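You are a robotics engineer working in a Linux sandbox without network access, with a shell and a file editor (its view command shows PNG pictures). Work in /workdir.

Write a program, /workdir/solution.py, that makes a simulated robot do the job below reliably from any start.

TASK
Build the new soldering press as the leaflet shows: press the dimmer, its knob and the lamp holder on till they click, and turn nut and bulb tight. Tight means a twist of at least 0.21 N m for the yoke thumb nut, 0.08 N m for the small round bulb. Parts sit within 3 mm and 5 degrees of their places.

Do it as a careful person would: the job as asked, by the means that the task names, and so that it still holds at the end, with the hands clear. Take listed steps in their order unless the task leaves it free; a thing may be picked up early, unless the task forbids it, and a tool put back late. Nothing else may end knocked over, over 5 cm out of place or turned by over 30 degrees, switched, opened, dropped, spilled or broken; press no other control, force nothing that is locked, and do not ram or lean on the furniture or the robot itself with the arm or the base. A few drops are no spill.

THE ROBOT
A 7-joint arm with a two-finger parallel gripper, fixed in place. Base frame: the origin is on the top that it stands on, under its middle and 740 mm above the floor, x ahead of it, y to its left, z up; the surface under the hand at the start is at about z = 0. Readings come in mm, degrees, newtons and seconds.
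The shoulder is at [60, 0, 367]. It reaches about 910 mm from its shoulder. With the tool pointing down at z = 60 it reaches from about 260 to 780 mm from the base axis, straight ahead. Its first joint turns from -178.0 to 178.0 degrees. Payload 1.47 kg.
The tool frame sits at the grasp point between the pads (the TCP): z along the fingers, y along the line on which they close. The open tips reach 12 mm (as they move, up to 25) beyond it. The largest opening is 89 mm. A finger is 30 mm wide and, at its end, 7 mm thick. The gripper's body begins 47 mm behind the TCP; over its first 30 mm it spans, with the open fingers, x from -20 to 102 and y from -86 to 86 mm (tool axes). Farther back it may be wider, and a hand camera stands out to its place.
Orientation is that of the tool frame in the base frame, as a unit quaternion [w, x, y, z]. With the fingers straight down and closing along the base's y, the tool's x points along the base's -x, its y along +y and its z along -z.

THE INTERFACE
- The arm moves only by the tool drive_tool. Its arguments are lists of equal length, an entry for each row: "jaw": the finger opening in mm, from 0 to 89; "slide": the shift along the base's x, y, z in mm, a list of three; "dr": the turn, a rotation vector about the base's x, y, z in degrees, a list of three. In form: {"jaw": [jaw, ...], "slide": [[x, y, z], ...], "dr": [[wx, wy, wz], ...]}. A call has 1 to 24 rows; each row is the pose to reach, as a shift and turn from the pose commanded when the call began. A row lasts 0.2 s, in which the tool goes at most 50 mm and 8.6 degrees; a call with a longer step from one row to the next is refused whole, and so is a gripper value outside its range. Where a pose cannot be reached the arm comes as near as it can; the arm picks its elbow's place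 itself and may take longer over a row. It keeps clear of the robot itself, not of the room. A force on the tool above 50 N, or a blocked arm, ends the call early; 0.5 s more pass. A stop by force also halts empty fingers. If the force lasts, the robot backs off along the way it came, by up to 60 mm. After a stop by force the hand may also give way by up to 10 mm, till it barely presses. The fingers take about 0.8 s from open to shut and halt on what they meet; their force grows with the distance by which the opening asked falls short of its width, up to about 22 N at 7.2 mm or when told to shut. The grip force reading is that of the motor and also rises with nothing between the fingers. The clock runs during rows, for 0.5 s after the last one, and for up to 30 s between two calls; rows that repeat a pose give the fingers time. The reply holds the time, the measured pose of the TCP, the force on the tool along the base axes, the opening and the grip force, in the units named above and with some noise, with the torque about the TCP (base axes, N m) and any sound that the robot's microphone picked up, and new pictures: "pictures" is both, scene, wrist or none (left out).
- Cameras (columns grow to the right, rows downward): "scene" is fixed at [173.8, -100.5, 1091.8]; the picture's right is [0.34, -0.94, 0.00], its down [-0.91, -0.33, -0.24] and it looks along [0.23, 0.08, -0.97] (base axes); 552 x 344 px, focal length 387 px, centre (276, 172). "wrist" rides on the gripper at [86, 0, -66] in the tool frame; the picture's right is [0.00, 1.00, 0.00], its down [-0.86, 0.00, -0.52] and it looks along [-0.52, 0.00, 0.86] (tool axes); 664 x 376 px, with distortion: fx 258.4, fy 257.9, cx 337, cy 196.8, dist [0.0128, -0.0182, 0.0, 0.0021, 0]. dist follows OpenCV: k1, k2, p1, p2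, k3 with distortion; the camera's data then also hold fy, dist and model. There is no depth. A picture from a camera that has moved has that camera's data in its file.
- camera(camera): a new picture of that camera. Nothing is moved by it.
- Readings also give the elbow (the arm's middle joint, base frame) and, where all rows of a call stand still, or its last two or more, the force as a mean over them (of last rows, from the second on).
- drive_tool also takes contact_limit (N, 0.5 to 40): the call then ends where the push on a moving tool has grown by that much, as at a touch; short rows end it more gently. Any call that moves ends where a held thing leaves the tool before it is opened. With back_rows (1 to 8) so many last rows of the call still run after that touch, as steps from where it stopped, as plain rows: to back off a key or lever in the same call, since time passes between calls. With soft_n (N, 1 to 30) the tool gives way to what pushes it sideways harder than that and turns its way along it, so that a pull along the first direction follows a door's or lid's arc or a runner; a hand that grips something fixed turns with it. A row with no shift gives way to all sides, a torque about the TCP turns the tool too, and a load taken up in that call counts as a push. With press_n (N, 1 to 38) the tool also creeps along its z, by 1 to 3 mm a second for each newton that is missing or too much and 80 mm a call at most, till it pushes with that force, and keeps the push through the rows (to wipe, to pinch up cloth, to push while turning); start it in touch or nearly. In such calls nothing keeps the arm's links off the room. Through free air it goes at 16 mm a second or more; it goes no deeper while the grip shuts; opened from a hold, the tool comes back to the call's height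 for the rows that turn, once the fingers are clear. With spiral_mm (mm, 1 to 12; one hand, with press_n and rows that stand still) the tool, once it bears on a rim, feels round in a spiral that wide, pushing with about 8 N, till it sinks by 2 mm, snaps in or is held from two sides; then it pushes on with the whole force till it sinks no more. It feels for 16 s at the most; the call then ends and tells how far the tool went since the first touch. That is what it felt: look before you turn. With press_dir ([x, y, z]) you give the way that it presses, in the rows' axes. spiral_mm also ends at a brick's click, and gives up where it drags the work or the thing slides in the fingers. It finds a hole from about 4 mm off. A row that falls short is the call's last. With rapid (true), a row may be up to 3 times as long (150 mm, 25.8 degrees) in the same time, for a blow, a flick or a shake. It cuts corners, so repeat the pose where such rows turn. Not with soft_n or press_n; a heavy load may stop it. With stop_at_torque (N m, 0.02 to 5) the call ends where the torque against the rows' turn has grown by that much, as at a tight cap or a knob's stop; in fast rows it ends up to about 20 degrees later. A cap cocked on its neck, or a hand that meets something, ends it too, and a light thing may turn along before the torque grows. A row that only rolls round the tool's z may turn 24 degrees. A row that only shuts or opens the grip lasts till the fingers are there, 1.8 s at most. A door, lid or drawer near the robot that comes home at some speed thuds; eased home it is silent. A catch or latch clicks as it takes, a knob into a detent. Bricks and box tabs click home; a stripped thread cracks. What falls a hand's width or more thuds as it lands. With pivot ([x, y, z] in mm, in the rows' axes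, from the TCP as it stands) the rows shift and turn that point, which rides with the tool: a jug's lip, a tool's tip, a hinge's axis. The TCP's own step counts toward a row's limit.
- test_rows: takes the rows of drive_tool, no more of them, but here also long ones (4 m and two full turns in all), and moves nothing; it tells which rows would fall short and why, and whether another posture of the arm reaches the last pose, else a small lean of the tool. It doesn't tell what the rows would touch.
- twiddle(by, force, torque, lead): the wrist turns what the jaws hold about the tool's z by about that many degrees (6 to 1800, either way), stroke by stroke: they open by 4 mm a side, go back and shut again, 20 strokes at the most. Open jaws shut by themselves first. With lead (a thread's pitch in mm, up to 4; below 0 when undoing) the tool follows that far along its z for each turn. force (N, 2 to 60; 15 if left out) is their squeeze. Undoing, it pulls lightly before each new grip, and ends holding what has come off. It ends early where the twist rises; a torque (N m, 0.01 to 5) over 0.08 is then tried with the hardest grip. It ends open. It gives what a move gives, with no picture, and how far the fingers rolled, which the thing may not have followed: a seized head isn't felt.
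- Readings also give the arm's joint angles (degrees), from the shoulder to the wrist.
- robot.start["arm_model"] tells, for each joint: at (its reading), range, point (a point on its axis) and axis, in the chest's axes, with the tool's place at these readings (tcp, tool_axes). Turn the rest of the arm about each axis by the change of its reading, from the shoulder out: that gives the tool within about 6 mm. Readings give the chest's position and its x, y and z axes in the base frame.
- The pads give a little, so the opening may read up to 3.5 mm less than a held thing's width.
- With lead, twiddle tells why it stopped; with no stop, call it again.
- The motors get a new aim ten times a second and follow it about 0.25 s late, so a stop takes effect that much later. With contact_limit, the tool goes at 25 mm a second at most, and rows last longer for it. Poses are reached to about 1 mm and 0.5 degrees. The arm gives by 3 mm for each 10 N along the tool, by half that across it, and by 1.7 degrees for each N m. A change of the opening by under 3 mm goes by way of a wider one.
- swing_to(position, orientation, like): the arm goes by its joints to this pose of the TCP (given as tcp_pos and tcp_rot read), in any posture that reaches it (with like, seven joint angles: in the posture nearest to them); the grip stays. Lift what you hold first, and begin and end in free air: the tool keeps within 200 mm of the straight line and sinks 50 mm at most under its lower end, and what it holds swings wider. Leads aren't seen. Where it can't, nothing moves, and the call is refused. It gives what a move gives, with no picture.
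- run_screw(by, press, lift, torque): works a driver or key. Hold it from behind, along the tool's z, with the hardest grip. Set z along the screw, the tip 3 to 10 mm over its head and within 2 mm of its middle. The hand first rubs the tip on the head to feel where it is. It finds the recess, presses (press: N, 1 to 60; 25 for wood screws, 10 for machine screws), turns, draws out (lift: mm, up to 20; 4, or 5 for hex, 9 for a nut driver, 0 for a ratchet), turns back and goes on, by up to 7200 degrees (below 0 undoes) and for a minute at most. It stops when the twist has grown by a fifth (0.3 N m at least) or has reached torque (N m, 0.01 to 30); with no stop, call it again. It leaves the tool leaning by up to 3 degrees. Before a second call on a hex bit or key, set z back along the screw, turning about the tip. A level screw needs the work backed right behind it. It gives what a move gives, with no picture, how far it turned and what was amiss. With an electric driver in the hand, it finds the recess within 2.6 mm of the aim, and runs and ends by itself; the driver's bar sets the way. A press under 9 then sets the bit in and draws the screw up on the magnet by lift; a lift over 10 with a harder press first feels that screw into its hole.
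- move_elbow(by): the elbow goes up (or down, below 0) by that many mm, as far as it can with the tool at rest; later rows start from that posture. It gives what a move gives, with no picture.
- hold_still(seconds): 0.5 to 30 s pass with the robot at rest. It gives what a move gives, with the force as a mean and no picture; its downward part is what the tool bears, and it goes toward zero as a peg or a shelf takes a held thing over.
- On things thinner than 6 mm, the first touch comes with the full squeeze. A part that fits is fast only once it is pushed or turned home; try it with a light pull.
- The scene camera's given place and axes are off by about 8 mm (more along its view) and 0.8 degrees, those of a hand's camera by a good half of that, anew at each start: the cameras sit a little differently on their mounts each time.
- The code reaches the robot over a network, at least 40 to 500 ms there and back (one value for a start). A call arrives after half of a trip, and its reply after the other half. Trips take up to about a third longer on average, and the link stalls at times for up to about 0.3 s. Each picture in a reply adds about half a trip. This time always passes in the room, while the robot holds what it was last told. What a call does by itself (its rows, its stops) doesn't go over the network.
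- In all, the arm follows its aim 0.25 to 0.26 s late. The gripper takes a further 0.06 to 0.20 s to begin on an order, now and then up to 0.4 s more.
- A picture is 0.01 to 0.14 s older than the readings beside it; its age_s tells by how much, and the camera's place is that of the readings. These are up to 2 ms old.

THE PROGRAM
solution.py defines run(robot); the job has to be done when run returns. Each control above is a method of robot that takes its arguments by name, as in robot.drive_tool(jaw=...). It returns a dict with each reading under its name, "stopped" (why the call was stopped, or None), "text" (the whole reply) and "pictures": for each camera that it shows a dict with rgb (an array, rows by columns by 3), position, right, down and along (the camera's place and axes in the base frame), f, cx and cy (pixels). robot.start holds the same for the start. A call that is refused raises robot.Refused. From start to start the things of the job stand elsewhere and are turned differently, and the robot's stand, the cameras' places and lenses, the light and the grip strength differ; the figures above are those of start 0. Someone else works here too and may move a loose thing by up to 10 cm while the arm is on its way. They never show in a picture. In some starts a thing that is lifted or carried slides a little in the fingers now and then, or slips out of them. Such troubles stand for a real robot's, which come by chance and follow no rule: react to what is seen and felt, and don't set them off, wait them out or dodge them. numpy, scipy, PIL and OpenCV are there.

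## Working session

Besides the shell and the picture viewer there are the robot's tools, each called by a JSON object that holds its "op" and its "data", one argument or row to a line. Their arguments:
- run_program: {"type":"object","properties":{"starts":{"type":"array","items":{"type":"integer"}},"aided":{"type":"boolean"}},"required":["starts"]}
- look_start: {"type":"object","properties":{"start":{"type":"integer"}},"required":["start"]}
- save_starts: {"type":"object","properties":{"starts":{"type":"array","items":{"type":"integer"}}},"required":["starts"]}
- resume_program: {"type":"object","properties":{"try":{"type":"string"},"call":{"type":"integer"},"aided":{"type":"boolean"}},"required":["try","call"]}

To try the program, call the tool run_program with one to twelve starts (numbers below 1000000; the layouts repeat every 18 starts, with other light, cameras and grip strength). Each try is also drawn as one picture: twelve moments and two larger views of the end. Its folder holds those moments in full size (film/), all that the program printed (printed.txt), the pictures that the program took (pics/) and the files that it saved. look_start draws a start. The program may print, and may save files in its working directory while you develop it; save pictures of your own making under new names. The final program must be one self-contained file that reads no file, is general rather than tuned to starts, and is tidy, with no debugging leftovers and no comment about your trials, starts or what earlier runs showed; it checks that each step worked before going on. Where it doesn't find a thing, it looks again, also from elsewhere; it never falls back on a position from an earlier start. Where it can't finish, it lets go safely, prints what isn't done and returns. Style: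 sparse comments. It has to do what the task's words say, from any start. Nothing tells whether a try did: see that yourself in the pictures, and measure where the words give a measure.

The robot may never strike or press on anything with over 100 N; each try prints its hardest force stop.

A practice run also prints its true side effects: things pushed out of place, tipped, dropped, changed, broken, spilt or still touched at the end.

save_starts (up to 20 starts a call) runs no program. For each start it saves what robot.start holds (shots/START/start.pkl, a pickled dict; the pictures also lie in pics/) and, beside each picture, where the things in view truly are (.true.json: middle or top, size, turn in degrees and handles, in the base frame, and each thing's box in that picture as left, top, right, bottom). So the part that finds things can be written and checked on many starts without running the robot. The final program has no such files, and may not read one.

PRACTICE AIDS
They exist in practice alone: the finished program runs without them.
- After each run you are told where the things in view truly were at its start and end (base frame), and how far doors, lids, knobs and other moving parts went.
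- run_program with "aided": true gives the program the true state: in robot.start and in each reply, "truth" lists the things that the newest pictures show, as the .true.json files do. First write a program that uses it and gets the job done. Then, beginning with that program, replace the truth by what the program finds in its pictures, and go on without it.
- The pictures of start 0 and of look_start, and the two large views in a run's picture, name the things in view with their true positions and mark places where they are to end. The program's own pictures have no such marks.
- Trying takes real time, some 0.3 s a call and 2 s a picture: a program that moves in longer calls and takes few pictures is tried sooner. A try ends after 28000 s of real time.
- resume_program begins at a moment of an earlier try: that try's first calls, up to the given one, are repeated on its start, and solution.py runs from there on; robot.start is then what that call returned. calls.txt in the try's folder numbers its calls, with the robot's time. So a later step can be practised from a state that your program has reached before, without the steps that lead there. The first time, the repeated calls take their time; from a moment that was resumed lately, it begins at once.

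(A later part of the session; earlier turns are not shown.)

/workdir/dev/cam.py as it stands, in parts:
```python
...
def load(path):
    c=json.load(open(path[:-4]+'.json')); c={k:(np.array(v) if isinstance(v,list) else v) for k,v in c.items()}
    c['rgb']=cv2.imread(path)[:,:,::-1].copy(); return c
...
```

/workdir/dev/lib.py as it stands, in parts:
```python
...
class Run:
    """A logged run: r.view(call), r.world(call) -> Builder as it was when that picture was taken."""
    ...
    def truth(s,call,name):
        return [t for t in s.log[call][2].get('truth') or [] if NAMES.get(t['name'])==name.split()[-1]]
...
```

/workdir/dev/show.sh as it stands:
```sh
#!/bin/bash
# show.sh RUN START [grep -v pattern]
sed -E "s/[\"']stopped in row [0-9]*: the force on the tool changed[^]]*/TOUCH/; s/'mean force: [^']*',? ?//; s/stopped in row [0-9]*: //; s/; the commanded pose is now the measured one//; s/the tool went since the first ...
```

```bash
cd /workdir; bash dev/show.sh 24 8 XXXX 150 | awk '/===== bulb/{p=1} /===== left rod/{p=0} p' | head -120
```

```text
214/293s ===== bulb
221/302s close bulb 2 score 0.95 support 0.62 n 170 (4.0 3.7) [1.0 0.0]
221/302s plan bulb slant 10 hold 4.0 take 0.1 ahead 0.2  [0.0 1.8 61.7]
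227/314s before bulb score 0.58 support 0.54 n 100 (0.7 0.8) (0.4 0.5)
230/319s closed 44.2 44.6 27.9 [-0.2 -0.0 0.1]
231/319s held bulb 0.39 [-0.3 0.2 -0.2]
236/328s refit base 0.65 n 271 [-0.2 0.8 -0.2] [-0.0 0.1 -0.1]
236/328s in hand bulb n 89 0.41 [-0.1 -0.1 0.2] 0.1 0.41 [-0.0 -0.1 0.5] 0.1 0.40 [-0.4 -0.1 0.5] 1.7 
236/328s held bulb 0.41 [-0.1 -0.1 0.2]
236/328s refit holder 0.58 n 122 [0.4 0.1 0.4] [-0.1 -0.0 -0.0]
238/332s   at [0.0 0.2 11.6] F [0.2 0.3 -1.3] 
245/340s seated? bulb score 0.87 support 0.62 n 160 [-0.4 0.0 7.4] tilt 0.4
254/351s axis 0.52 94 [-0.8 0.3 0.0] 0.55 93 [-0.2 -0.9 0.1]
274/396s rehearsed 8 ['0.19', '0.06']
275/398s   start [0.1 0.3 -0.4]
276/399s    jaw 45.9 45.5 0.1 side -0.05 [-0.1 -0.0 -0.1]
277/400s    jaw 44.6 44.3 0.8 side -0.24 [0.2 -0.2 0.3]
278/402s    jaw 43.3 44.8 1.8 side -0.90 [-0.0 -0.9 0.3]
281/406s turned twist -0.015 2.0 side -0.22 [-0.2 -0.1 0.1] [0.2 -0.2 -0.2]
283/409s   start [0.1 0.2 0.0]
284/411s    jaw 43.3 44.3 2.2 side -0.79 [-0.1 -0.8 0.4]
287/415s turned twist -0.025 2.2 side 0.14 [0.2 -0.3 0.2] [0.2 -0.0 -0.3]
289/419s   start [0.3 -0.3 -0.2]
290/420s    jaw 43.3 44.6 2.6 side -0.17 [0.1 -0.2 0.3]
293/425s turned twist -0.030 2.6 side 0.07 [0.1 -0.1 0.4] [0.3 -0.3 -0.1]
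295/428s   start [0.0 -0.0 0.0]
296/430s    jaw 43.3 44.6 2.6 side -0.60 [-0.2 -0.6 0.7]
299/434s turned twist -0.015 2.5 side 0.05 [0.1 -0.0 -0.0] [0.3 0.1 0.2]
301/438s   start [0.2 -0.1 0.1]
302/440s STOP the held thing left the tool
302/440s    jaw 43.3 44.5 2.0 side -0.19 [0.1 -0.2 0.3]
305/444s turned twist -0.020 1.6 side -0.42 [-0.4 -0.3 0.3] [0.2 -0.2 0.3]
307/448s   start [-0.1 -0.1 0.3]
308/449s    jaw 43.3 44.6 2.4 side -0.42 [0.3 -0.5 0.1]
311/454s turned twist -0.015 3.3 side -0.05 [0.0 -0.2 -0.1] [0.1 -0.0 0.4]
313/457s   start [0.4 -0.1 0.4]
314/458s    jaw 43.3 44.8 2.7 side -0.62 [-0.0 -0.6 0.2]
317/463s turned twist -0.015 2.8 side -0.30 [-0.4 0.2 -0.1] [0.3 -0.5 0.5]
319/466s   start [0.0 0.5 0.0]
320/468s HEARD pop in drive_tool
320/468s    jaw 43.3 44.2 2.7 side 0.00 [-0.1 0.0 0.1]
322/471s press again holder slant 40
326/476s before holder score 0.78 support 0.53 n 94 (0.8 0.3) (0.8 0.3)
329/482s HEARD snap in drive_tool
329/482s closed 35.2 36 28.1 [-0.3 -0.4 0.7]
340/496s axis 0.57 90 [-0.2 -0.7 0.0] 0.57 98 [0.4 -1.9 0.0]
358/538s rehearsed 7 ['0.20', '0.24']
359/539s   start [0.6 -0.3 0.3]
360/540s    jaw 45.9 46.6 0.0 side 0.21 [-0.2 0.2 -0.1]
361/542s    jaw 44.6 44.8 0.6 side 0.35 [0.0 0.3 0.3]
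362/544s    jaw 43.3 44.8 3.5 side 0.66 [-0.4 0.7 0.1]
365/548s turned twist -0.040 3.0 side -0.11 [-0.2 0.3 0.3] [0.3 -0.2 0.3]
367/552s   start [0.9 0.0 0.1]
368/553s    jaw 43.3 44.5 2.9 side 0.04 [0.0 0.0 0.4]
371/558s turned twist -0.020 2.6 side -0.30 [-0.2 -0.4 0.0] [0.4 -0.3 0.2]
373/561s   start [0.5 -0.2 0.1]
374/563s    jaw 43.3 44.4 3.2 side 0.66 [-0.2 0.7 0.2]
377/567s turned twist -0.015 3.0 side -0.38 [-0.3 -0.3 0.1] [0.3 -0.1 0.1]
379/570s   start [0.2 -0.1 -0.2]
380/572s    jaw 43.3 44.1 2.8 side 0.15 [0.0 0.1 0.0]
381/574s HEARD pop in swing_to
383/576s turned twist 0.010 3.2 side 0.08 [0.1 0.1 0.0] [0.3 0.2 0.2]
385/579s press again holder slant 40
390/585s before holder score 0.83 support 0.58 n 105 (0.3 0.6) (0.3 0.6)
393/590s HEARD snap in drive_tool
393/590s closed 35.9 36 27.2 [-0.0 -0.3 0.1]
404/605s axis 0.50 58 [1.1 -1.6 -3.0] 0.49 98 [0.6 -1.7 0.0]
424/650s rehearsed 8 ['0.26', '0.22']
425/651s   start [0.0 -0.2 0.4]
426/652s    jaw 45.9 45.9 0.0 side -0.23 [-0.3 -0.2 -0.1]
427/654s    jaw 44.6 44.7 0.1 side 0.50 [0.2 0.5 -0.1]
428/655s    jaw 43.3 44.1 1.9 side 0.48 [-0.0 0.5 0.1]
429/657s HEARD pop in swing_to
431/660s turned twist -0.020 3.1 side -0.23 [-0.2 -0.2 -0.0] [0.3 0.4 0.6]
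433/662s press again holder slant 40
438/668s before holder score 0.79 support 0.54 n 105 (0.4 0.2) (0.4 0.2)
443/675s HEARD snap in drive_tool
443/675s closed 36.1 36 27.3 [-1.9 -1.0 2.3]
454/690s axis 0.53 56 [1.1 -1.8 -3.0] 0.46 98 [0.8 -2.0 0.0]
472/730s rehearsed 7 ['0.17', '0.13']
473/731s   start [0.4 0.0 -0.5]
474/732s    jaw 45.9 46.1 0.0 side 0.04 [0.2 0.0 0.2]
475/734s    jaw 44.6 44.6 0.1 side 0.34 [-0.0 0.3 -0.1]
476/735s    jaw 43.3 44.4 2.5 side -0.09 [0.1 -0.1 0.1]
477/738s HEARD pop in swing_to
479/740s turned twist 0.005 2.9 side 0.31 [0.3 -0.0 0.1] [0.3 0.0 0.1]
481/743s press again holder slant 40
486/748s before holder score 0.82 support 0.57 n 104 (0.2 0.5) (0.2 0.5)
489/754s HEARD snap in drive_tool
489/754s closed 36.2 36 27.5 [1.3 -0.6 1.1]
500/768s axis 0.54 55 [1.4 -1.7 -3.0] 0.46 98 [0.7 -2.0 0.0]
520/814s rehearsed 8 ['0.32', '0.13']
521/814s   start [-0.0 0.6 0.4]
522/816s    jaw 45.9 46.0 0.0 side 0.15 [0.0 0.1 -0.4]
523/818s    jaw 44.6 45.0 0.5 side 0.01 [0.0 0.0 -0.1]
524/820s    jaw 43.3 45.0 1.6 side -0.23 [-0.1 -0.2 0.1]
525/822s HEARD pop in swing_to
527/824s turned twist 0.005 1.4 side -0.24 [-0.2 0.0 0.2] [0.1 0.3 0.5]
529/826s press again holder slant 40
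534/832s before holder score 0.82 support 0.57 n 106 (0.8 0.9) (0.8 0.9)
537/837s HEARD snap in drive_tool
537/837s closed 35.8 36 27.8 [-0.9 -0.4 0.4]
548/852s axis 0.49 78 [0.7 -1.5 0.0] 0.45 102 [1.0 -2.7 0.0]
TROUBLE step time guard bulb
```

```bash
cd /workdir; bash dev/show.sh 24 8 "jaw\|start" 150 | awk '/===== nut/{p=1} /===== guard/{p=0} p' | head -70; bash dev/show.sh 24 6 "jaw\|start" 150 | awk '/===== nut/{p=1} /===== guard/{p=0} p' | grep -E "turned|axis|seated" | head -30
```

```text
880/1357s ===== nut
887/1366s close nut 2 score 0.99 support 0.75 n 175 (1.5 0.6) [1.0 0.4]
887/1366s plan nut slant 0 hold 2.5 take 0.7 ahead 0.5  [0.0 0.0 31.4]
892/1372s before nut score 0.75 support 0.65 n 87 (0.9 0.5) (0.5 0.2)
897/1378s closed 29.7 29.8 27.6 [0.0 0.1 0.2]
898/1378s held nut 0.56 [-0.2 0.1 -0.2]
903/1388s refit base 0.67 n 423 [-0.1 -0.2 0.0] [0.0 0.0 0.0]
903/1388s in hand nut n 71 0.70 [-0.5 -0.1 -0.1] 0.3 0.71 [-0.5 -0.1 -0.1] 0.4 0.72 [-0.3 -0.1 -0.4] 1.3 
903/1388s held nut 0.71 [-0.5 -0.1 -0.1]
907/1395s   at [0.0 -0.4 7.9] F [0.0 -0.5 0.7] touch
913/1400s seated? nut score 0.75 support 0.59 n 184 [0.1 0.3 7.7] tilt 0.8
920/1410s axis 0.73 88 [-0.6 -0.1 -0.0] 0.61 88 [-0.1 0.2 -0.0]
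929/1452s rehearsed 3 ['0.13', '0.24']
937/1468s turned twist -0.015 5.4 side 0.01 [0.0 -0.2 -0.1] [0.2 -0.0 0.1]
944/1487s turned twist -0.015 8.2 side 0.20 [-0.2 0.0 0.3] [0.4 -0.5 0.5]
950/1504s turned twist -0.025 9.2 side 0.08 [-0.1 0.0 0.1] [0.5 -0.3 0.0]
956/1521s turned twist -0.015 8.6 side 0.20 [-0.2 -0.1 0.0] [0.3 -0.0 0.0]
962/1538s turned twist -0.010 8.7 side 0.15 [-0.2 0.1 -0.1] [0.3 -0.0 0.0]
968/1555s turned twist 0.005 9.3 side 0.37 [-0.3 -0.1 -0.2] [0.3 -0.0 0.1]
974/1572s turned twist 0.000 11.6 side 0.30 [-0.3 0.0 0.2] [0.3 -0.2 0.2]
980/1589s turned twist -0.050 11.3 side -0.07 [0.1 0.1 -0.1] [0.3 -0.0 0.3]
991/1612s turned twist 0.071 10.5 side -0.09 [0.1 -0.1 0.3] [0.2 -0.0 -0.1]
1002/1635s turned twist 0.043 10.6 side 0.34 [-0.4 0.4 0.0] [0.3 0.3 0.4]
1013/1658s turned twist 0.089 9.4 side -2.88 [2.6 1.8 0.0] [0.5 0.5 -0.1]
1026/1683s turned twist 0.116 15.8 side -2.76 [2.5 1.8 -0.1] [0.8 1.0 0.7]
1037/1706s turned twist 0.096 17.3 side -2.86 [2.5 2.4 0.1] [1.1 0.6 0.3]
1050/1732s turned twist 0.219 25.0 side -2.63 [2.3 1.9 0.0] [1.0 0.2 0.5]
1063/1757s turned twist 0.049 22.4 side -4.03 [3.7 2.1 0.3] [0.9 0.1 0.5]
1069/1775s turned twist 0.000 28.3 side -3.68 [3.4 2.0 0.3] [1.1 -0.1 0.1]
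1076/1793s turned twist 0.003 28.4 side -4.03 [3.8 1.6 0.2] [1.4 -0.3 0.6]
1082/1811s turned twist -0.070 27.0 side -3.10 [2.8 2.0 -0.1] [1.3 0.3 0.3]
1088/1828s turned twist -0.120 27.9 side -3.38 [3.1 1.7 0.3] [1.5 0.2 0.3]
1094/1846s turned twist 0.010 27.4 side -3.03 [2.7 2.2 0.1] [1.5 0.3 0.6]
1100/1863s turned twist -0.120 28.4 side -3.38 [3.0 2.5 0.2] [1.6 0.3 0.2]
1106/1881s turned twist -0.065 27.3 side -5.39 [4.9 3.5 0.1] [1.5 0.6 0.8]
1112/1899s turned twist -0.050 27.6 side -3.06 [2.7 2.4 0.1] [1.7 0.3 0.6]
1118/1917s turned twist 0.020 27.7 side -4.89 [4.4 3.3 -0.1] [1.7 0.3 0.7]
1127/1929s axis 0.71 82 [1.7 -2.5 -6.1] 0.51 82 [0.5 -1.0 -6.1]
TROUBLE step time guard nut
989/1423s seated? nut score 0.87 support 0.58 n 178 [0.1 0.1 6.9] tilt 1.6
996/1432s axis 0.50 88 [-0.5 -0.0 0.0] 0.55 89 [-0.3 0.2 -0.1]
1011/1479s turned twist 0.015 7.7 side -0.21 [0.1 -0.2 0.0] [-0.1 0.1 -0.2]
1017/1496s turned twist -0.015 6.1 side -0.00 [-0.1 0.0 0.5] [-0.2 0.0 0.2]
1023/1512s turned twist -0.005 6.1 side -0.14 [-0.0 -0.1 -0.1] [0.0 -0.2 -0.0]
1029/1529s turned twist -0.015 5.3 side -0.13 [0.1 -0.1 0.0] [-0.2 0.0 0.2]
1035/1546s turned twist -0.045 5.5 side 0.17 [0.2 0.1 0.3] [0.0 -0.1 -0.0]
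1041/1562s turned twist -0.005 5.8 side 0.01 [0.4 -0.1 0.2] [0.0 -0.1 0.1]
1047/1579s turned twist -0.020 5.9 side -0.05 [0.0 -0.1 -0.2] [0.1 -0.2 -0.1]
1055/1598s turned twist 0.017 10.7 side -0.00 [-0.4 0.1 0.2] [0.2 -0.1 -0.0]
1061/1615s turned twist -0.015 11.9 side 0.24 [0.6 0.1 0.6] [0.0 0.1 0.1]
1067/1631s turned twist -0.025 9.2 side -0.05 [0.2 -0.1 0.3] [-0.1 0.2 0.2]
1074/1649s turned twist -0.015 14.1 side 0.49 [0.1 0.5 0.2] [-0.5 0.0 0.4]
1082/1668s turned twist 0.020 15.3 side 0.10 [0.5 0.0 -0.1] [0.0 0.4 0.4]
1088/1685s turned twist -0.050 13.7 side 1.35 [-2.3 1.8 0.3] [-0.3 0.5 0.4]
1099/1707s turned twist 0.013 14.1 side 0.26 [0.3 0.2 0.3] [0.0 0.5 0.5]
1108/1727s turned twist 0.020 14.5 side 0.09 [-0.3 0.1 0.5] [-0.3 0.5 0.4]
1120/1750s turned twist 0.013 16.7 side 0.24 [-0.8 0.4 0.3] [-0.3 0.6 0.5]
1126/1767s turned twist 0.010 16.9 side 0.68 [-2.2 1.1 0.7] [-0.1 0.5 0.5]
1133/1785s turned twist 0.020 16.6 side 0.12 [-0.0 0.1 0.1] [0.0 0.5 0.1]
1145/1808s turned twist 0.046 22.0 side 0.04 [0.0 0.0 0.3] [0.1 0.4 0.3]
1156/1830s turned twist 0.023 22.1 side 0.23 [0.0 0.2 0.3] [0.1 0.8 0.5]
1167/1852s turned twist 0.043 22.0 side 0.04 [-0.5 0.1 0.4] [0.1 0.5 0.5]
1178/1874s turned twist 0.049 22.0 side -0.00 [0.3 -0.1 -0.0] [0.1 0.4 0.4]
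1189/1896s turned twist 0.066 21.9 side 0.10 [1.2 -0.1 0.2] [-0.2 0.5 0.4]
1200/1918s turned twist 0.041 21.8 side 0.26 [-0.4 0.3 0.2] [-0.2 0.4 0.6]
1209/1930s axis 0.37 83 [0.7 -0.3 -6.1] 0.47 82 [2.1 0.5 -6.0]
```

```bash
cd /workdir; bash dev/show.sh 24 6 "XXX" 130 | awk '/===== bulb/{p=1} /===== left rod/{p=0} p' | grep -vE "jaw 45.9|jaw 44.6|before|press again|closed" | head -90; ls runs/024_start6; cat runs/024_start6/printed.txt | tail -20 | cut -c1-600
```

```text
272/358s ===== bulb
281/369s close bulb 2 score 0.97 support 0.58 n 186 (0.9 2.4) [0.2 10.8]
281/369s plan bulb slant 70 hold 5.2 take 2.3 ahead 3.1  [0.0 14.6 56.6]
292/380s held bulb 0.47 [-0.1 0.0 0.0]
298/387s refit base 0.47 n 293 [-0.2 1.9 0.3] [0.0 -0.0 0.1]
298/387s in hand bulb n 90 0.33 [-0.2 0.2 0.2] 0.0 0.34 [-0.2 0.2 0.2] 0.0 0.34 [-0.2 0.3 0.2] -0.1 
298/387s held bulb 0.34 [-0.2 0.2 0.2]
298/387s refit holder 0.56 n 110 [0.2 0.6 -0.1] [0.1 0.0 0.0]
301/392s   at [0.1 -0.4 12.1] F [-0.2 -0.1 -0.7] 
308/398s seated? bulb score 1.01 support 0.56 n 146 [-0.3 0.1 7.5] tilt 1.6
315/407s axis 0.63 59 [-2.7 -0.2 -3.0] 0.53 65 [0.4 -0.2 -6.0]
334/447s rehearsed 8 ['0.17', '0.35']
335/448s   start [0.4 0.2 -0.1]
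338/452s    jaw 43.3 44.5 2.1 side 0.51 [-0.5 -0.0 0.2]
339/454s HEARD pop in swing_to
341/456s turned twist 0.000 2.5 side 0.42 [-0.5 0.2 0.1] [1.0 -0.1 0.2]
351/471s HEARD snap in drive_tool
361/484s axis 0.56 66 [-0.9 -0.6 -3.0] 0.60 61 [1.9 -1.5 -3.0]
374/511s rehearsed 5 ['0.15', '0.24']
375/512s   start [0.2 -0.3 -0.4]
378/517s STOP the held thing left the tool
378/517s    jaw 43.3 44.6 2.0 side -0.23 [0.2 0.2 -0.0]
381/521s turned twist -0.035 1.6 side 0.31 [-0.3 0.2 0.1] [-0.2 -0.2 -0.2]
383/524s   start [-0.4 -0.2 0.0]
384/525s    jaw 43.3 44.3 2.6 side -0.16 [0.1 0.1 0.1]
387/530s turned twist -0.025 2.7 side -0.08 [0.1 -0.1 -0.1] [0.1 0.0 -0.1]
389/533s   start [-0.0 -0.3 0.0]
390/534s    jaw 43.3 44.4 2.2 side -0.63 [0.7 -0.0 0.2]
393/538s turned twist -0.005 2.7 side -0.19 [0.3 -0.0 -0.2] [0.2 0.1 0.0]
395/542s   start [-0.2 0.5 -0.5]
396/543s    jaw 43.3 44.0 2.5 side -0.21 [0.2 0.0 0.3]
399/547s turned twist -0.040 2.7 side 0.02 [-0.1 -0.1 -0.0] [0.5 0.3 -0.3]
401/550s   start [-0.6 0.3 -0.6]
402/552s    jaw 43.3 44.3 1.0 side -0.41 [0.4 0.1 -0.0]
403/553s    jaw 42.0 44.3 6.2 side -0.73 [0.7 0.2 0.5]
406/557s turned twist -0.025 6.0 side -0.53 [0.5 -0.3 0.1] [0.4 0.3 -0.2]
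408/561s   start [-0.1 0.3 -0.1]
409/563s    jaw 42.0 45.0 3.7 side 0.04 [-0.0 -0.1 -0.1]
412/567s turned twist 0.000 3.5 side -0.15 [0.3 0.0 -0.2] [0.2 0.3 -0.2]
414/570s   start [-0.3 0.2 -0.1]
415/572s    jaw 42.0 44.9 5.5 side -0.30 [0.3 0.2 0.2]
418/576s turned twist -0.025 5.3 side -0.09 [0.2 0.0 -0.1] [0.3 0.1 0.1]
420/579s   start [0.3 0.3 -0.2]
421/580s    jaw 42.0 44.5 5.2 side 0.37 [-0.3 -0.1 0.3]
424/584s turned twist -0.015 4.7 side 0.09 [0.1 0.2 -0.2] [0.2 0.1 -0.1]
426/587s   start [0.2 0.3 -0.3]
427/589s    jaw 42.0 44.4 5.2 side 0.25 [-0.2 -0.1 0.3]
430/593s turned twist -0.030 5.3 side -0.08 [-0.1 -0.2 0.1] [0.1 0.2 -0.3]
432/596s   start [-0.2 0.1 -0.2]
433/598s    jaw 42.0 44.5 5.6 side -0.53 [0.5 0.2 0.3]
441/607s turned twist 0.061 5.8 side -0.16 [0.4 0.1 0.3] [0.2 0.3 -0.1]
443/610s   start [0.1 -0.5 0.0]
444/612s    jaw 42.0 45.1 5.5 side -0.19 [0.1 0.2 0.3]
445/613s    jaw 40.7 45.1 7.7 side -0.15 [0.1 0.1 0.2]
446/615s HEARD pop in swing_to
448/617s turned twist -0.010 8.8 side 0.26 [-0.4 0.0 2.7] [-0.3 -0.6 0.6]
461/632s HEARD snap in drive_tool
471/645s axis 0.32 76 [-1.2 -0.0 -6.0] 0.42 55 [-3.7 0.4 -6.0]
486/675s rehearsed 6 ['0.13', '0.13']
487/676s   start [-0.2 0.1 -0.8]
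490/681s HEARD pop in drive_tool
490/681s    jaw 43.3 44.6 2.7 side -0.82 [0.9 -0.1 -0.2]
501/694s HEARD snap in drive_tool
511/707s axis 0.38 61 [-1.6 0.8 -6.0] 0.38 61 [2.0 -0.2 -3.0]
520/725s rehearsed 3 ['0.13', '0.20']
521/726s   start [-0.0 0.0 -0.1]
524/731s    jaw 43.3 44.2 1.9 side -0.40 [0.3 0.4 0.1]
525/733s HEARD pop in swing_to
527/735s turned twist 0.010 1.6 side -0.09 [0.2 0.0 0.1] [-0.2 0.1 0.0]
539/750s HEARD snap in drive_tool
549/763s axis 0.33 61 [1.5 -1.3 -6.0] 0.43 56 [-3.2 0.2 -6.0]
558/781s rehearsed 3 ['0.13', '0.19']
559/782s   start [0.1 0.4 -0.5]
562/787s    jaw 43.3 44.3 1.0 side 0.05 [-0.0 -0.1 -0.8]
563/788s    jaw 42.0 44.3 7.0 side 0.11 [-0.1 -0.2 0.2]
564/790s HEARD pop in swing_to
566/793s turned twist 0.005 4.1 side 0.84 [-0.8 0.5 3.0] [0.5 -0.4 1.2]
575/805s HEARD snap in drive_tool
585/818s axis 0.38 76 [-0.0 -1.2 -6.0] 0.38 61 [1.9 -2.2 -3.0]
600/850s rehearsed 6 ['0.09', '0.16']
601/850s   start [0.1 -0.3 0.6]
604/854s    jaw 43.3 44.6 2.1 side 0.51 [-0.5 -0.0 0.3]
605/856s HEARD pop in swing_to
607/858s turned twist 0.000 2.2 side 0.32 [-0.5 0.1 0.3] [0.4 -0.5 0.8]
TROUBLE bulb: the bulb does not come tight
609/862s ===== bulb
617/873s HEARD snap in drive_tool
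627/884s close bulb 2 score 0.93 support 0.49 n 172 (6.4 1.1) [1.0 43.7]
634/893s axis 0.47 57 [-0.5 -1.3 -3.0] 0.44 54 [2.7 -2.1 -6.0]
639/903s rehearsed 1 ['0.24', '0.18']
calls.txt
film
film.png
log.pkl
marks.pkl
notes.txt
pics
printed.txt
solution.py
wall 2063 cpu 111 calls 1324

1320/2113s seated? iron score 0.74 support 0.49 n 214 [-0.9 -1.8 2.6] tilt 1.6
Not done: bulb, nut
```

```bash
cd /workdir; grep -l twiddle runs/*/calls.txt; for f in $(grep -l twiddle runs/*/calls.txt); do echo == $f; grep -n twiddle $f | cut -c1-220 | head -8; done; grep -l soft_n runs/*/solution.py; head -c 600 runs/024_start8/calls.txt
```

```text
runs/010_start12/calls.txt
runs/010_start7/calls.txt
== runs/010_start12/calls.txt
259:259 423.6 s twiddle
260:260 474.4 s twiddle
553:553 1019.2 s twiddle
554:554 1069.9 s twiddle
== runs/010_start7/calls.txt
241:241 395.6 s twiddle
242:242 461.1 s twiddle
runs/011_start0/solution.py
runs/011_start14/solution.py
runs/011_start17/solution.py
runs/011_start6/solution.py
runs/011_start7/solution.py
runs/012_start7/solution.py
runs/013_start7/solution.py
runs/014_start7/solution.py
runs/015_start7/solution.py
runs/016_start7/solution.py
runs/017_start7/solution.py
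runs/018_start7/solution.py
runs/019_start0/solution.py
runs/019_start10/solution.py
runs/019_start12/solution.py
runs/019_start14/solution.py
runs/019_start3/solution.py
runs/019_start7/solution.py
runs/020_start7/solution.py
runs/021_start0/solution.py
runs/021_start10/solution.py
runs/021_start12/solution.py
runs/021_start14/solution.py
runs/021_start3/solution.py
runs/021_start7/solution.py
runs/022_start12/solution.py
runs/022_start3/solution.py
runs/022_start7/solution.py
runs/023_start12/solution.py
runs/023_start7/solution.py
runs/024_start1/solution.py
runs/024_start15/solution.py
runs/024_start4/solution.py
runs/024_start6/solution.py
runs/024_start8/solution.py
runs/024_start9/solution.py
1 1.7 s drive_tool
2 4.1 s swing_to
3 4.9 s drive_tool
4 5.0 s camera
5 7.0 s swing_to
6 7.8 s drive_tool
7 7.9 s camera
8 10.2 s swing_to
9 11.8 s drive_tool
10 12.0 s camera
11 14.2 s swing_to
12 15.0 s drive_tool
13 15.1 s camera
14 17.1 s swing_to
15 17.9 s drive_tool
16 18.0 s camera
17 20.3 s swing_to
18 21.1 s drive_tool
19 21.2 s camera
20 23.0 s swing_to
21 23.8 s drive_tool
22 23.9 s camera
23 40.4 s swing_to
24 41.2 s drive_tool
25 41.4 s camera
26 43.8 s drive_tool
27 45.7 s swing_to
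28 47.5 s swing_to
29 49.5 s drive_tool
30 49.6 s camera
31 51.0 s drive_tool
32 54.3 s swing_to
33
```

```bash
cd /workdir; cat > /tmp/t2.py <<'E'
exec(open('/workdir/dev/lib.py').read())
for st in (8,6,9,1,4,15):
    r=Run(24,st); print('--',st)
    a=[m['call'] for m in r.marks if m['kind']=='state' and m['name']=='bulb'][0]
    z=[m['call'] for m in r.marks if m['kind']=='state' and m['name']=='left rod'][0]
    last=None
    for i in range(a+20,z):
        n,kw,rep=r.log[i]
        if not isinstance(rep,dict): continue
        if rep.get('heard'): print('   ',i,rep['heard'])
        if n=='camera':
            s=' '.join('%s %s yaw %s'%(k,t['centre'],t['yaw']) for k in ('holder','bulb') for t in r.truth(i,k))
            if s!=last: print(i,s)
            last=s
print(r.truth(i-1,'holder') or [t for n,k,rep in r.log if isinstance(rep,dict) for t in rep.get('truth') or []][-1])
E
python /tmp/t2.py
```

```text
-- 8
236 holder [234.0, 273.0, 43.0] yaw -87.0
    320 pop
    329 snap
    381 pop
390 holder [234.0, 273.0, 43.0] yaw -118.0
    393 snap
    429 pop
438 holder [234.0, 273.0, 43.0] yaw -170.0
    443 snap
    477 pop
486 holder [234.0, 274.0, 43.0] yaw 147.0
    489 snap
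496 holder [234.0, 273.0, 43.0] yaw 146.0
    525 pop
534 holder [234.0, 274.0, 43.0] yaw 115.0
    537 snap
544 holder [234.0, 273.0, 43.0] yaw 115.0
-- 6
292 holder [184.0, -427.0, 43.0] yaw -36.0
    339 pop
348 holder [184.0, -427.0, 43.0] yaw -65.0
    351 snap
    446 pop
455 holder [184.0, -427.0, 43.0] yaw -113.0
    461 snap
    490 pop
    501 snap
    525 pop
534 holder [184.0, -427.0, 43.0] yaw -165.0
    539 snap
546 holder [184.0, -427.0, 43.0] yaw -166.0
    564 pop
572 holder [185.0, -427.0, 43.0] yaw 150.0
    575 snap
582 holder [184.0, -427.0, 43.0] yaw 150.0
    605 pop
614 holder [185.0, -427.0, 43.0] yaw 100.0
    617 snap
623 holder [184.0, -427.0, 43.0] yaw 100.0
    663 pop
672 holder [184.0, -427.0, 43.0] yaw 46.0
-- 9
284 holder [538.0, -207.0, 43.0] yaw -75.0
    318 pop
328 holder [538.0, -208.0, 43.0] yaw -116.0
    333 snap
340 holder [538.0, -207.0, 43.0] yaw -116.0
    368 pop
378 holder [539.0, -207.0, 43.0] yaw -118.0
    381 snap
388 holder [538.0, -207.0, 43.0] yaw -118.0
    415 pop
424 holder [538.0, -207.0, 43.0] yaw -120.0
    429 snap
    496 pop
    506 snap
    540 pop
549 holder [538.0, -207.0, 44.0] yaw -131.0
    559 snap
566 holder [538.0, -207.0, 43.0] yaw -132.0
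    623 pop
632 holder [538.0, -207.0, 43.0] yaw -173.0
    637 snap
643 holder [538.0, -207.0, 43.0] yaw -174.0
-- 1
247 holder [429.0, 98.0, 43.0] yaw 144.0
    294 pop
    307 snap
    372 pop
    386 snap
393 holder [429.0, 98.0, 43.0] yaw 143.0
    423 pop
432 holder [429.0, 98.0, 43.0] yaw 129.0
    436 snap
    464 pop
477 holder [429.0, 98.0, 43.0] yaw 79.0
    481 snap
    507 pop
516 holder [429.0, 99.0, 43.0] yaw 27.0
    522 snap
529 holder [429.0, 98.0, 43.0] yaw 27.0
    549 pop
    562 snap
    596 pop
605 holder [429.0, 98.0, 43.0] yaw 5.0
    610 snap
-- 4
330 holder [184.0, -477.0, 43.0] yaw 119.0
    365 pop
374 holder [184.0, -477.0, 44.0] yaw 54.0
    378 snap
385 holder [184.0, -477.0, 43.0] yaw 54.0
    411 pop
414 holder [296.0, -443.0, 218.0] yaw 67.0
417 holder [161.0, -480.0, 219.0] yaw 29.0
422 holder [305.0, -317.0, 186.0] yaw 85.0
427 holder [187.0, -415.0, 83.0] yaw 30.0
430 holder [198.0, -399.0, 80.0] yaw 96.0
435 holder [127.0, -454.0, 27.0] yaw 120.0
-- 15
290 holder [373.0, -234.0, 43.0] yaw -168.0 bulb [373.0, -233.0, 114.0] yaw -109.0
296 holder [373.0, -234.0, 43.0] yaw -168.0 bulb [373.0, -234.0, 87.0] yaw -110.0
305 holder [373.0, -234.0, 43.0] yaw -168.0
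309 holder [373.0, -234.0, 43.0] yaw -168.0 bulb [373.0, -234.0, 87.0] yaw -110.0
    327 pop
    340 snap
347 holder [373.0, -234.0, 43.0] yaw -168.0
    371 pop
373 holder [269.0, -302.0, 19.0] yaw 178.0 bulb [270.0, -258.0, 21.0] yaw -178.0
377 holder [269.0, -302.0, 19.0] yaw 178.0
    402 pop
    403 snap
    416 pop
[{'name': 'plug-in lamp holder', 'centre': [269.0, -302.0, 19.0], 'size': [36.0, 36.0, 42.0], 'yaw': 178.0, 'tilt': 87, 'foot_top_z': [-4.0, 42.0]}]
```

```bash
cd /workdir; cat > /tmp/t3.py <<'E'
import pickle
for st,idx in ((12,(258,259,260,552,553,554)),(7,(240,241,242))):
    log=pickle.load(open('/workdir/runs/010_start%d/log.pkl'%st,'rb'))
    for i in idx:
        n,kw,r=log[i]
        print(st,i,n,{k:v for k,v in kw.items() if k not in('slide','dr','jaw')}); print('    ',r['text'].replace('\n',' | ')[:700])
log=pickle.load(open('/workdir/runs/024_start4/log.pkl','rb'))
for i in (409,410,411,412):
    n,kw,r=log[i]; print(i,n,{k:v for k,v in kw.items() if k not in('slide','dr')}); print('    ',r['text'].replace('\n',' | ')[:600])
E
python /tmp/t3.py; bash dev/show.sh 24 4 XXX 140 | awk '/^40[0-9]\//,/^42[0-9]\//' | head -20
```

```text
405/612s rehearsed 7 ['0.06', '0.18']
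406/613s   start [0.2 -0.2 -0.3]
407/615s    jaw 45.9 45.7 0.1 side 0.09 [-0.1 -0.2 -0.1]
408/616s    jaw 44.6 44.6 0.0 side 0.59 [-0.6 -0.1 0.1]
409/618s    jaw 43.3 44.6 10.1 side 0.44 [-0.5 0.1 0.3]
410/619s STOP the held thing left the tool
TROUBLE bulb: stopped while turning: the held thing left the tool
411/621s HEARD pop in drive_tool
422/632s refit base 0.52 n 2137 [-0.1 0.2 -0.0] [0.1 0.0 0.3]Traceback (most recent call last):
  File "/tmp/t3.py", line 3, in <module>
    log=pickle.load(open('/workdir/runs/010_start%d/log.pkl'%st,'rb'))
                    ~~~~^^^^^^^^^^^^^^^^^^^^^^^^^^^^^^^^^^^^^^^^^^^^^
FileNotFoundError: [Errno 2] No such file or directory: '/workdir/runs/010_start12/log.pkl'
```

```bash
cd /workdir; ls runs/010_start7 runs/010_start12; grep -n -i -B3 -A3 "twid" runs/010_start7/printed.txt | cut -c1-400 | head -40; grep -n -A22 "def screw" runs/010_start7/solution.py | head -60; cat > /tmp/t3.py <<'E'
import pickle
log=pickle.load(open('/workdir/runs/024_start4/log.pkl','rb'))
for i in (408,409,410,411,412):
    n,kw,r=log[i]; print(i,n,{k:v for k,v in kw.items() if k not in('slide','dr')}); print('    ',r['text'].replace('\n',' | ')[:600])
E
python /tmp/t3.py
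```

```text
runs/010_start12:
calls.txt
film.png
marks.pkl
notes.txt
printed.txt
solution.py

runs/010_start7:
calls.txt
film.png
log.pkl
marks.pkl
notes.txt
printed.txt
solution.py
1596:    def screw(self, step):
1597-        part = self.held
1598-        if abs(self.grasp[2, 2]) < 0.9995:
1599-            self.let_go()
1600-            part.put(part.pose, self.things[step.parent])
1601-            views, _ = self.close_up(part)
1602-            axis, width, centre, half = part.grips[0]
1603-            G = frame(Y, X, -Z, centre + Z * (tip_reach(width) - (13 if half[2] == 0 else 6)))
1604-            poses = ways_round(part, shift(part.pose[:3, 3]))
1605-            costs = strain(poses @ G, width, self.obstacles(part), 5)
1606-            self.set_jaw(width + SLACK)
1607-            T = poses[costs.argmin()] @ G
1608-            self.go(T @ shift(-BACK * Z))
1609-            self.touch(T, 6)
1610-            self.set_jaw(0)
1611-            self.held, self.grasp = part, G
1612-        for _ in range(2):
1613-            q = self.joints
1614-            self.call('twiddle', by=int(self.tw), force=22, torque=step.thread[1], lead=step.thread[0])
1615-            self.resume()
1616-            self.report(step)
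1617-            note(self.joints - q, self.reading['t'])
1618-        self.jaw = self.opening
408 drive_tool {'jaw': [44.6, 44.6, 44.6]}
     t: 616.4 | tcp_pos: [184.5, -477.2, 111.2] | tcp_rot: [0.002, 0.784, -0.621, 0.0] | ft_force: [0.1, 0.4, -0.3] | mean force: [-0.58, -0.09, 0.14] | ft_torque: [0.03, 0.01, -0.01] | opening: 44.6 | grasp_force: 0.0 | joint angles: [-74.1, 25.2, -1.2, 123.4, 0.6, 31.4, 1.0] | elbow: [107.0, -166.9, 609.0] | joints allow a turn about the tool's z of: [210.0, -220.0] | chest position: [-0.0, -0.0, 367.1] | chest axes: [[1.0, 0.0, 0.0], [0.0, 1.0, 0.0], [0.0, 0.0, 1.0]]
409 drive_tool {'jaw': [43.300000000000004, 43.300000000000004, 43.300000000000004]}
     t: 617.7 | tcp_pos: [184.4, -477.2, 111.4] | tcp_rot: [0.002, 0.784, -0.621, 0.0] | ft_force: [0.0, 0.3, 0.9] | mean force: [-0.48, 0.14, 0.26] | ft_torque: [-0.02, -0.01, 0.0] | opening: 44.6 | grasp_force: 10.1 | joint angles: [-74.1, 25.2, -1.2, 123.4, 0.5, 31.4, 1.0] | elbow: [107.0, -166.9, 609.0] | joints allow a turn about the tool's z of: [210.0, -220.0] | chest position: [-0.0, -0.0, 367.1] | chest axes: [[1.0, 0.0, 0.0], [0.0, 1.0, 0.0], [0.0, 0.0, 1.0]]
410 swing_to {'position': [184.6036120300434, -476.89550550539735, 110.71366691756727], 'orientation': [np.float64(0.0), np.float64(-0.2774249017846297), np.float64(0.960747325715658), np.float64(0.0)], 'like': [-75.59610162642532, 25.291170186058707, -4.164634715268279e-15, 123.21049194425032, 3.018464288510743e-15, 31.498337869690964, 72.5]}
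     t: 618.8 | tcp_pos: [184.4, -477.1, 111.4] | tcp_rot: [0.001, 0.773, -0.634, -0.001] | ft_force: [-0.8, 0.1, 0.6] | ft_torque: [0.0, 0.01, -0.02] | opening: 44.6 | grasp_force: 1.5 | joint angles: [-73.5, 25.2, -1.8, 123.4, 1.0, 31.4, 2.6] | elbow: [108.2, -164.5, 610.5] | chest position: [-0.0, -0.0, 367.1] | chest axes: [[1.0, 0.0, 0.0], [0.0, 1.0, 0.0], [0.0, 0.0, 1.0]] | stopped: the held thing left the tool; the commanded pose is now the measured one
411 drive_tool {'jaw': [43.300000000000004, 43.300000000000004, 43.300000000000004]}
     t: 620.8 | tcp_pos: [185.9, -477.0, 191.8] | tcp_rot: [0.003, 0.774, -0.633, 0.001] | ft_force: [-0.2, -0.2, -0.4] | ft_torque: [0.03, -0.01, -0.01] | opening: 44.6 | grasp_force: 1.4 | joint angles: [-72.4, 15.0, -2.8, 122.2, 0.8, 42.6, 2.9] | elbow: [96.8, -122.1, 634.8] | joints allow a turn about the tool's z of: [180.0, -220.0] | chest position: [-0.0, -0.0, 367.1] | chest axes: [[1.0, 0.0, 0.0], [0.0, 1.0, 0.0], [0.0, 0.0, 1.0]] | heard: pop
412 swing_to {'position': [320.57664767515985, -426.49895597831346, 281.3909922713763], 'orientation': [np.float64(0.19545590046011352), np.float64(0.8076413527580053), np.float64(-0.5485169727211402), np.float64(-0.09296002865415527)], 'like': [-46.96919838600875, 11.67299838713902, -1.674012022853773, 111.91272313591641, -27.054971996448394, 64.18933521441369, 33.36704775974463]}
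     t: 622.3 | tcp_pos: [319.9, -426.4, 281.4] | tcp_rot: [0.196, 0.808, -0.548, -0.095] | ft_force: [-0.2, 0.5, -0.7] | ft_torque: [0.01, 0.0, 0.04] | opening: 44.6 | grasp_force: 1.7 | joint angles: [-49.2, 11.8, 0.7, 111.8, -27.5, 64.6, 33.5] | elbow: [133.2, -84.9, 642.5] | chest position: [-0.0, -0.0, 367.1] | chest axes: [[1.0, 0.0001, 0.0], [-0.0001, 1.0, 0.0], [0.0, 0.0, 1.0]]
```

```bash
cd /workdir; grep -n -E "^(23[5-9]|24[0-4])" runs/010_start7/notes.txt | cut -c1-500 | head; grep -E "^(25[5-9]|26[0-2]|55[0-6])" runs/010_start12/notes.txt | cut -c1-500 | head -20; cat > /tmp/t3.py <<'E'
import pickle
log=pickle.load(open('/workdir/runs/010_start7/log.pkl','rb'))
for i in (240,241,242):
    n,kw,r=log[i]; print(i,n,{k:v for k,v in kw.items() if k not in('slide','dr')}); print('    ',r['text'].replace('\n',' | ')[:900])
E
python /tmp/t3.py; grep -n -i "twid" dev/*.py | cut -c1-200
```

```text
68:237/387s in hand bulb support 0.50 n 96 [-0.5 0.7 0.5] [-0.2 -0.4 0.0] [0.3 0.1 0.2 0.3 0.4 0.7]
69:237/387s refit holder support 0.55 n 119 [0.3 0.2 0.2] [0.2 0.1 0.0]
70:238/389s hover [-1.3 -0.6 0.7] [-0.1 0.3 -0.1]
71:239/391s    at [-0.8 0.4 6.8] F [0.6 0.3 1.2] M [-1.0 0.0 1.0] 44.6 [TOUCH]
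72:241/396s    at [-1.5 0.2 6.6] F [0.5 -0.2 -0.4] M [-2.0 -1.0 -3.0] 44.6 ['heard: pop', 'fingers rolled: 11.0', 'strokes: 1', 'stopped: it has come off its thread and is still held']
73:241/396s [1.6 -0.1 -1.6 0.0 0.6 0.1 10.5] 395.6
74:242/461s    at [4.6 -4.8 9.8] F [0.3 0.3 0.4] M [1.0 -4.0 -2.0] 64.6 ['mean force: [0.26, 0.29, 0.39]', 'fingers rolled: 584.0', 'strokes: 9']
75:242/461s [10.5 0.0 -10.0 -1.1 6.1 0.1 116.0] 461.1
259/424s    at [1.6 0.0 9.1] F [-0.0 0.1 0.0] M [1.0 -1.0 -1.0] 64.7 ['mean force: [-0.02, 0.15, 0.01]', 'fingers rolled: 720.0', 'strokes: 6']
259/424s [4.8 0.3 -4.9 0.2 4.9 0.3 -3.7] 423.6
260/474s    at [0.4 1.0 8.7] F [0.1 -0.0 0.1] M [4.0 1.0 2.0] 64.7 ['mean force: [0.07, -0.01, 0.09]', 'fingers rolled: 720.0', 'strokes: 6']
260/474s [1.9 0.6 -2.2 -0.7 2.1 0.8 -0.7] 474.4
553/1019s    at [-2.0 -1.8 11.1] F [-0.2 0.0 -0.0] M [2.0 1.0 0.0] 44.8 ['mean force: [-0.25, 0.03, -0.01]', 'fingers rolled: 720.0', 'strokes: 6']
553/1019s [9.9 -0.8 -9.9 1.4 0.4 -1.3 0.2] 1019.2
554/1070s    at [-1.5 -1.9 8.1] F [-0.0 -0.1 -0.2] M [1.0 5.0 0.0] 44.8 ['mean force: [-0.03, -0.09, -0.21]', 'fingers rolled: 720.0', 'strokes: 6']
554/1070s [3.5 0.2 -3.1 0.3 -0.9 -0.7 1.1] 1069.9
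240 drive_tool {'jaw': [0.0, 0.0, 0.0]}
     t: 392.2 | tcp_pos: [429.6, 168.3, 113.1] | tcp_rot: [-0.01, 0.382, 0.924, -0.003] | ft_force: [0.5, 0.2, 0.1] | mean force: [0.2, -0.16, 0.54] | ft_torque: [-0.03, 0.04, 0.01] | opening: 44.6 | grasp_force: 25.0 | joint angles: [10.9, 14.1, 12.7, 141.4, -5.8, 26.0, -106.8] | elbow: [177.3, 31.4, 639.8] | joints allow a turn about the tool's z of: [330.0, -110.0] | chest position: [0.1, -0.0, 367.0] | chest axes: [[1.0, 0.0, 0.0], [0.0, 1.0, 0.0], [0.0, 0.0, 1.0]]
241 twiddle {'by': 720, 'force': 22, 'torque': 0.12, 'lead': 3.6}
     t: 395.6 | tcp_pos: [429.5, 167.9, 112.9] | tcp_rot: [-0.009, 0.467, 0.884, -0.005] | ft_force: [0.5, -0.2, -0.4] | ft_torque: [-0.02, -0.01, -0.03] | opening: 44.6 | grasp_force: 24.8 | joint angles: [12.5, 14.0, 11.1, 141.4, -5.2, 26.1, -96.3] | elbow: [175.4, 36.1, 642.6] | chest position: [0.1, -0.0, 367.0] | chest axes: [[1.0, 0.0, 0.0], [0.0, 1.0, 0.0], [0.0, 0.0, 1.0]] | heard: pop | fingers rolled: 11.0 | strokes: 1 | stopped: it has come off its thread and is still held
242 twiddle {'by': 720, 'force': 22, 'torque': 0.12, 'lead': 3.6}
     t: 461.1 | tcp_pos: [437.8, 170.3, 116.0] | tcp_rot: [-0.003, 1.0, 0.03, -0.006] | ft_force: [-0.4, 0.3, 0.0] | mean force: [0.26, 0.29, 0.39] | ft_torque: [0.01, -0.04, -0.02] | opening: 64.6 | grasp_force: 0.0 | joint angles: [23.0, 14.0, 1.1, 140.3, 0.9, 26.2, 19.7] | elbow: [170.8, 49.3, 638.9] | chest position: [0.1, -0.0, 367.0] | chest axes: [[1.0, 0.0, 0.0], [0.0, 1.0, 0.0], [0.0, 0.0, 1.0]] | fingers rolled: 584.0 | strokes: 9
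```

```bash
cd /workdir; ls runs/023_start7 runs/022_start7; cat > /tmp/t4.py <<'E'
import pickle,numpy as np
np.set_printoptions(precision=1,suppress=True,linewidth=200,sign=' ',floatmode='fixed')
rec=pickle.load(open('/workdir/runs/023_start7/rec.pkl','rb'))
for tag,e,r,q,t in rec[37:51]+rec[79+16:79+16+16+3+12]:
    print('%-10s'%tag,e,r,q,'%.1f'%t)
E
python /tmp/t4.py
```

```text
runs/022_start7:
calls.txt
film
film.png
log.pkl
marks.pkl
notes.txt
pics
printed.txt
rec.pkl
solution.py

runs/023_start7:
calls.txt
film
film.png
log.pkl
marks.pkl
notes.txt
pics
printed.txt
rec.pkl
solution.py
fwd8       [-0.4 -0.1 -0.1] [-0.0  0.1  0.2] [ 32.5   1.5   7.4 113.1  -0.1  65.6   8.0] 45.9
back8      [ 0.4 -0.1 -0.2] [-0.2  0.2 -0.2] [ 32.2   1.6   7.5 113.0  -0.2  65.6   0.2] 47.1
fwd8       [ 0.4  0.4 -0.3] [-0.2  0.2 -0.2] [ 32.3   1.9   7.5 112.6  -0.2  65.7   8.3] 48.2
back8      [ 0.4  0.2 -0.5] [-0.2  0.2 -0.1] [ 32.1   1.9   7.7 112.6  -0.2  65.6   0.2] 49.3
fwd8       [-0.1  0.3  0.0] [-0.2  0.2  0.0] [ 32.1   1.5   7.7 113.0  -0.2  65.7   8.1] 50.5
back8      [-0.2  0.3 -0.3] [-0.2  0.2  0.1] [ 32.0   1.6   7.9 113.0  -0.2  65.7   0.0] 51.7
fwd8       [ 0.2 -0.4 -0.5] [-0.1  0.2  0.1] [ 32.0   1.7   7.8 112.8  -0.2  65.6   8.0] 52.9
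back8      [ 0.1 -0.5 -0.6] [-0.2  0.2 -0.2] [ 31.8   1.7   8.0 112.8  -0.2  65.6   0.3] 54.0
fwd8       [ 0.7 -0.2 -0.7] [-0.2  0.2  0.2] [ 31.9   1.7   8.0 112.8  -0.2  65.6   8.0] 55.2
back8      [ 0.6 -0.0  0.3] [-0.2  0.2 -0.1] [ 31.7   1.7   8.2 112.8  -0.2  65.8   0.2] 56.4
fwd8       [-0.2  0.4  0.2] [-0.1  0.2 -0.1] [ 31.7   1.7   8.1 112.8  -0.2  65.8   8.2] 57.5
back8      [-0.3  0.4  0.1] [-0.2  0.2 -0.3] [ 31.5   1.7   8.3 112.8  -0.2  65.7   0.4] 58.7
fwd8       [-0.1  0.1  0.1] [-0.1  0.2 -0.1] [ 31.6   1.7   8.3 112.8  -0.2  65.7   8.2] 59.8
back8      [-0.2  0.2 -0.1] [-0.2  0.2 -0.0] [ 31.4   1.7   8.5 112.8  -0.2  65.7   0.2] 61.0
pre2       [ 0.1 -0.2  0.2] [ 0.3  0.0  0.0] [ 23.1   1.4  16.7 113.2  -0.3  65.3 -29.9] 143.0
rows roll  [-0.3  0.3  0.1] [ 0.1 -0.2 -0.3] [ 23.7   1.3  16.2 113.3  -0.4  65.2  30.6] 145.0
pre2       [ 0.2 -0.3 -0.5] [ 0.3  0.0  0.0] [ 22.8   1.6  17.1 113.1  -0.3  65.3 -29.8] 147.2
rows roll  [ 0.6 -0.3 -0.2] [ 0.1 -0.1 -0.0] [ 23.4   1.5  16.5 113.1  -0.4  65.2  30.4] 149.2
pre2       [ 0.4 -0.2 -0.6] [ 0.1  0.1  0.3] [ 22.4   1.6  17.4 113.0  -0.4  65.3 -30.0] 151.4
rows roll  [-0.4 -0.4 -1.3] [ 0.1 -0.1 -0.1] [ 23.1   1.4  16.8 113.4  -0.4  65.1  30.3] 153.3
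pre2       [-0.1  0.0  0.3] [ 0.1  0.1 -0.2] [ 22.2   1.6  17.6 112.9  -0.4  65.5 -29.7] 155.5
rows roll  [ 0.1  0.4  0.5] [ 0.1  0.0 -0.1] [ 22.9   1.6  17.0 112.9  -0.4  65.4  30.4] 157.5
pre2       [-0.2  0.2  0.3] [ 0.1  0.1  0.1] [ 22.0   1.6  17.9 113.0  -0.4  65.5 -29.9] 159.7
rows roll  [ 0.0 -0.4  0.6] [ 0.1  0.0 -0.0] [ 22.6   1.5  17.2 113.1  -0.4  65.5  30.2] 161.7
pre2       [-0.6 -0.1 -0.2] [ 0.1  0.1  0.1] [ 21.8   1.5  18.1 113.2  -0.3  65.4 -29.8] 163.8
rows roll  [-0.2 -0.0 -0.7] [ 0.2  0.0 -0.0] [ 22.5   1.5  17.4 113.3  -0.3  65.2  30.4] 165.8
pre2       [ 0.2 -0.2 -0.2] [ 0.0  0.2  0.1] [ 21.6   1.7  18.3 112.9  -0.4  65.6 -29.9] 168.0
rows roll  [ 0.3 -0.1 -0.5] [ 0.2  0.1 -0.0] [ 22.3   1.6  17.5 113.1  -0.3  65.3  30.2] 170.0
pre2       [ 0.6 -0.5  0.0] [ 0.1  0.2  0.1] [ 21.4   1.8  18.5 112.8  -0.4  65.7 -29.9] 172.1
rows roll  [ 1.1 -0.1  0.8] [ 0.2  0.1 -0.0] [ 22.1   1.7  17.7 112.7  -0.3  65.6  30.3] 174.2
still      [ 1.2 -0.2  0.9] [ 0.2  0.1  0.1] [ 22.1   1.7  17.7 112.7  -0.4  65.6  30.2] 175.4
still      [ 1.2 -0.2  0.8] [ 0.2  0.1  0.1] [ 22.1   1.7  17.7 112.7  -0.4  65.6  30.2] 176.6
still      [ 1.2 -0.2  0.8] [ 0.2  0.1  0.1] [ 22.1   1.7  17.7 112.7  -0.4  65.6  30.2] 177.8
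pre3       [ 0.2  0.1 -0.1] [ 0.1  0.1  0.1] [ 21.7   1.6  18.2 113.0  -0.4  65.5   0.2] 179.4
jaw        [ 0.1  0.1  0.0] [ 0.1  0.1 -0.0] [ 21.7   1.6  18.2 113.0  -0.4  65.5   0.3] 181.0
pre3       [ 0.1 -0.2 -0.1] [ 0.2  0.2  0.0] [ 22.0   1.6  18.0 113.0  -0.3  65.5  20.3] 182.4
jaw        [ 0.1 -0.3 -0.2] [ 0.2  0.2  0.1] [ 22.0   1.6  18.0 113.0  -0.3  65.5  20.1] 183.8
pre3       [-0.1  0.2 -0.3] [ 0.1  0.1 -0.0] [ 21.7   1.7  18.3 113.0  -0.4  65.5   0.3] 185.2
jaw        [-0.2  0.2 -0.3] [ 0.1  0.1 -0.1] [ 21.7   1.7  18.3 113.0  -0.4  65.5   0.4] 186.8
pre3       [-0.2  0.4 -0.5] [ 0.2  0.2  0.0] [ 21.9   1.6  18.0 113.1  -0.3  65.4  20.3] 188.2
jaw        [-0.2  0.4 -0.5] [ 0.1  0.1  0.1] [ 21.9   1.6  18.0 113.1  -0.3  65.4  20.2] 189.6
pre3       [-0.3 -0.3 -0.3] [ 0.1  0.1  0.1] [ 21.6   1.7  18.3 113.0  -0.4  65.5   0.2] 191.0
jaw        [-0.3 -0.2 -0.3] [ 0.1  0.1  0.1] [ 21.6   1.7  18.3 113.0  -0.4  65.5   0.2] 192.4
pre3       [-0.2  0.4 -0.4] [ 0.2  0.2 -0.2] [ 21.9   1.7  18.1 113.0  -0.4  65.5  20.6] 193.8
jaw        [-0.3  0.4 -0.5] [ 0.2  0.2 -0.2] [ 21.9   1.7  18.1 113.0  -0.4  65.5  20.5] 195.4
```

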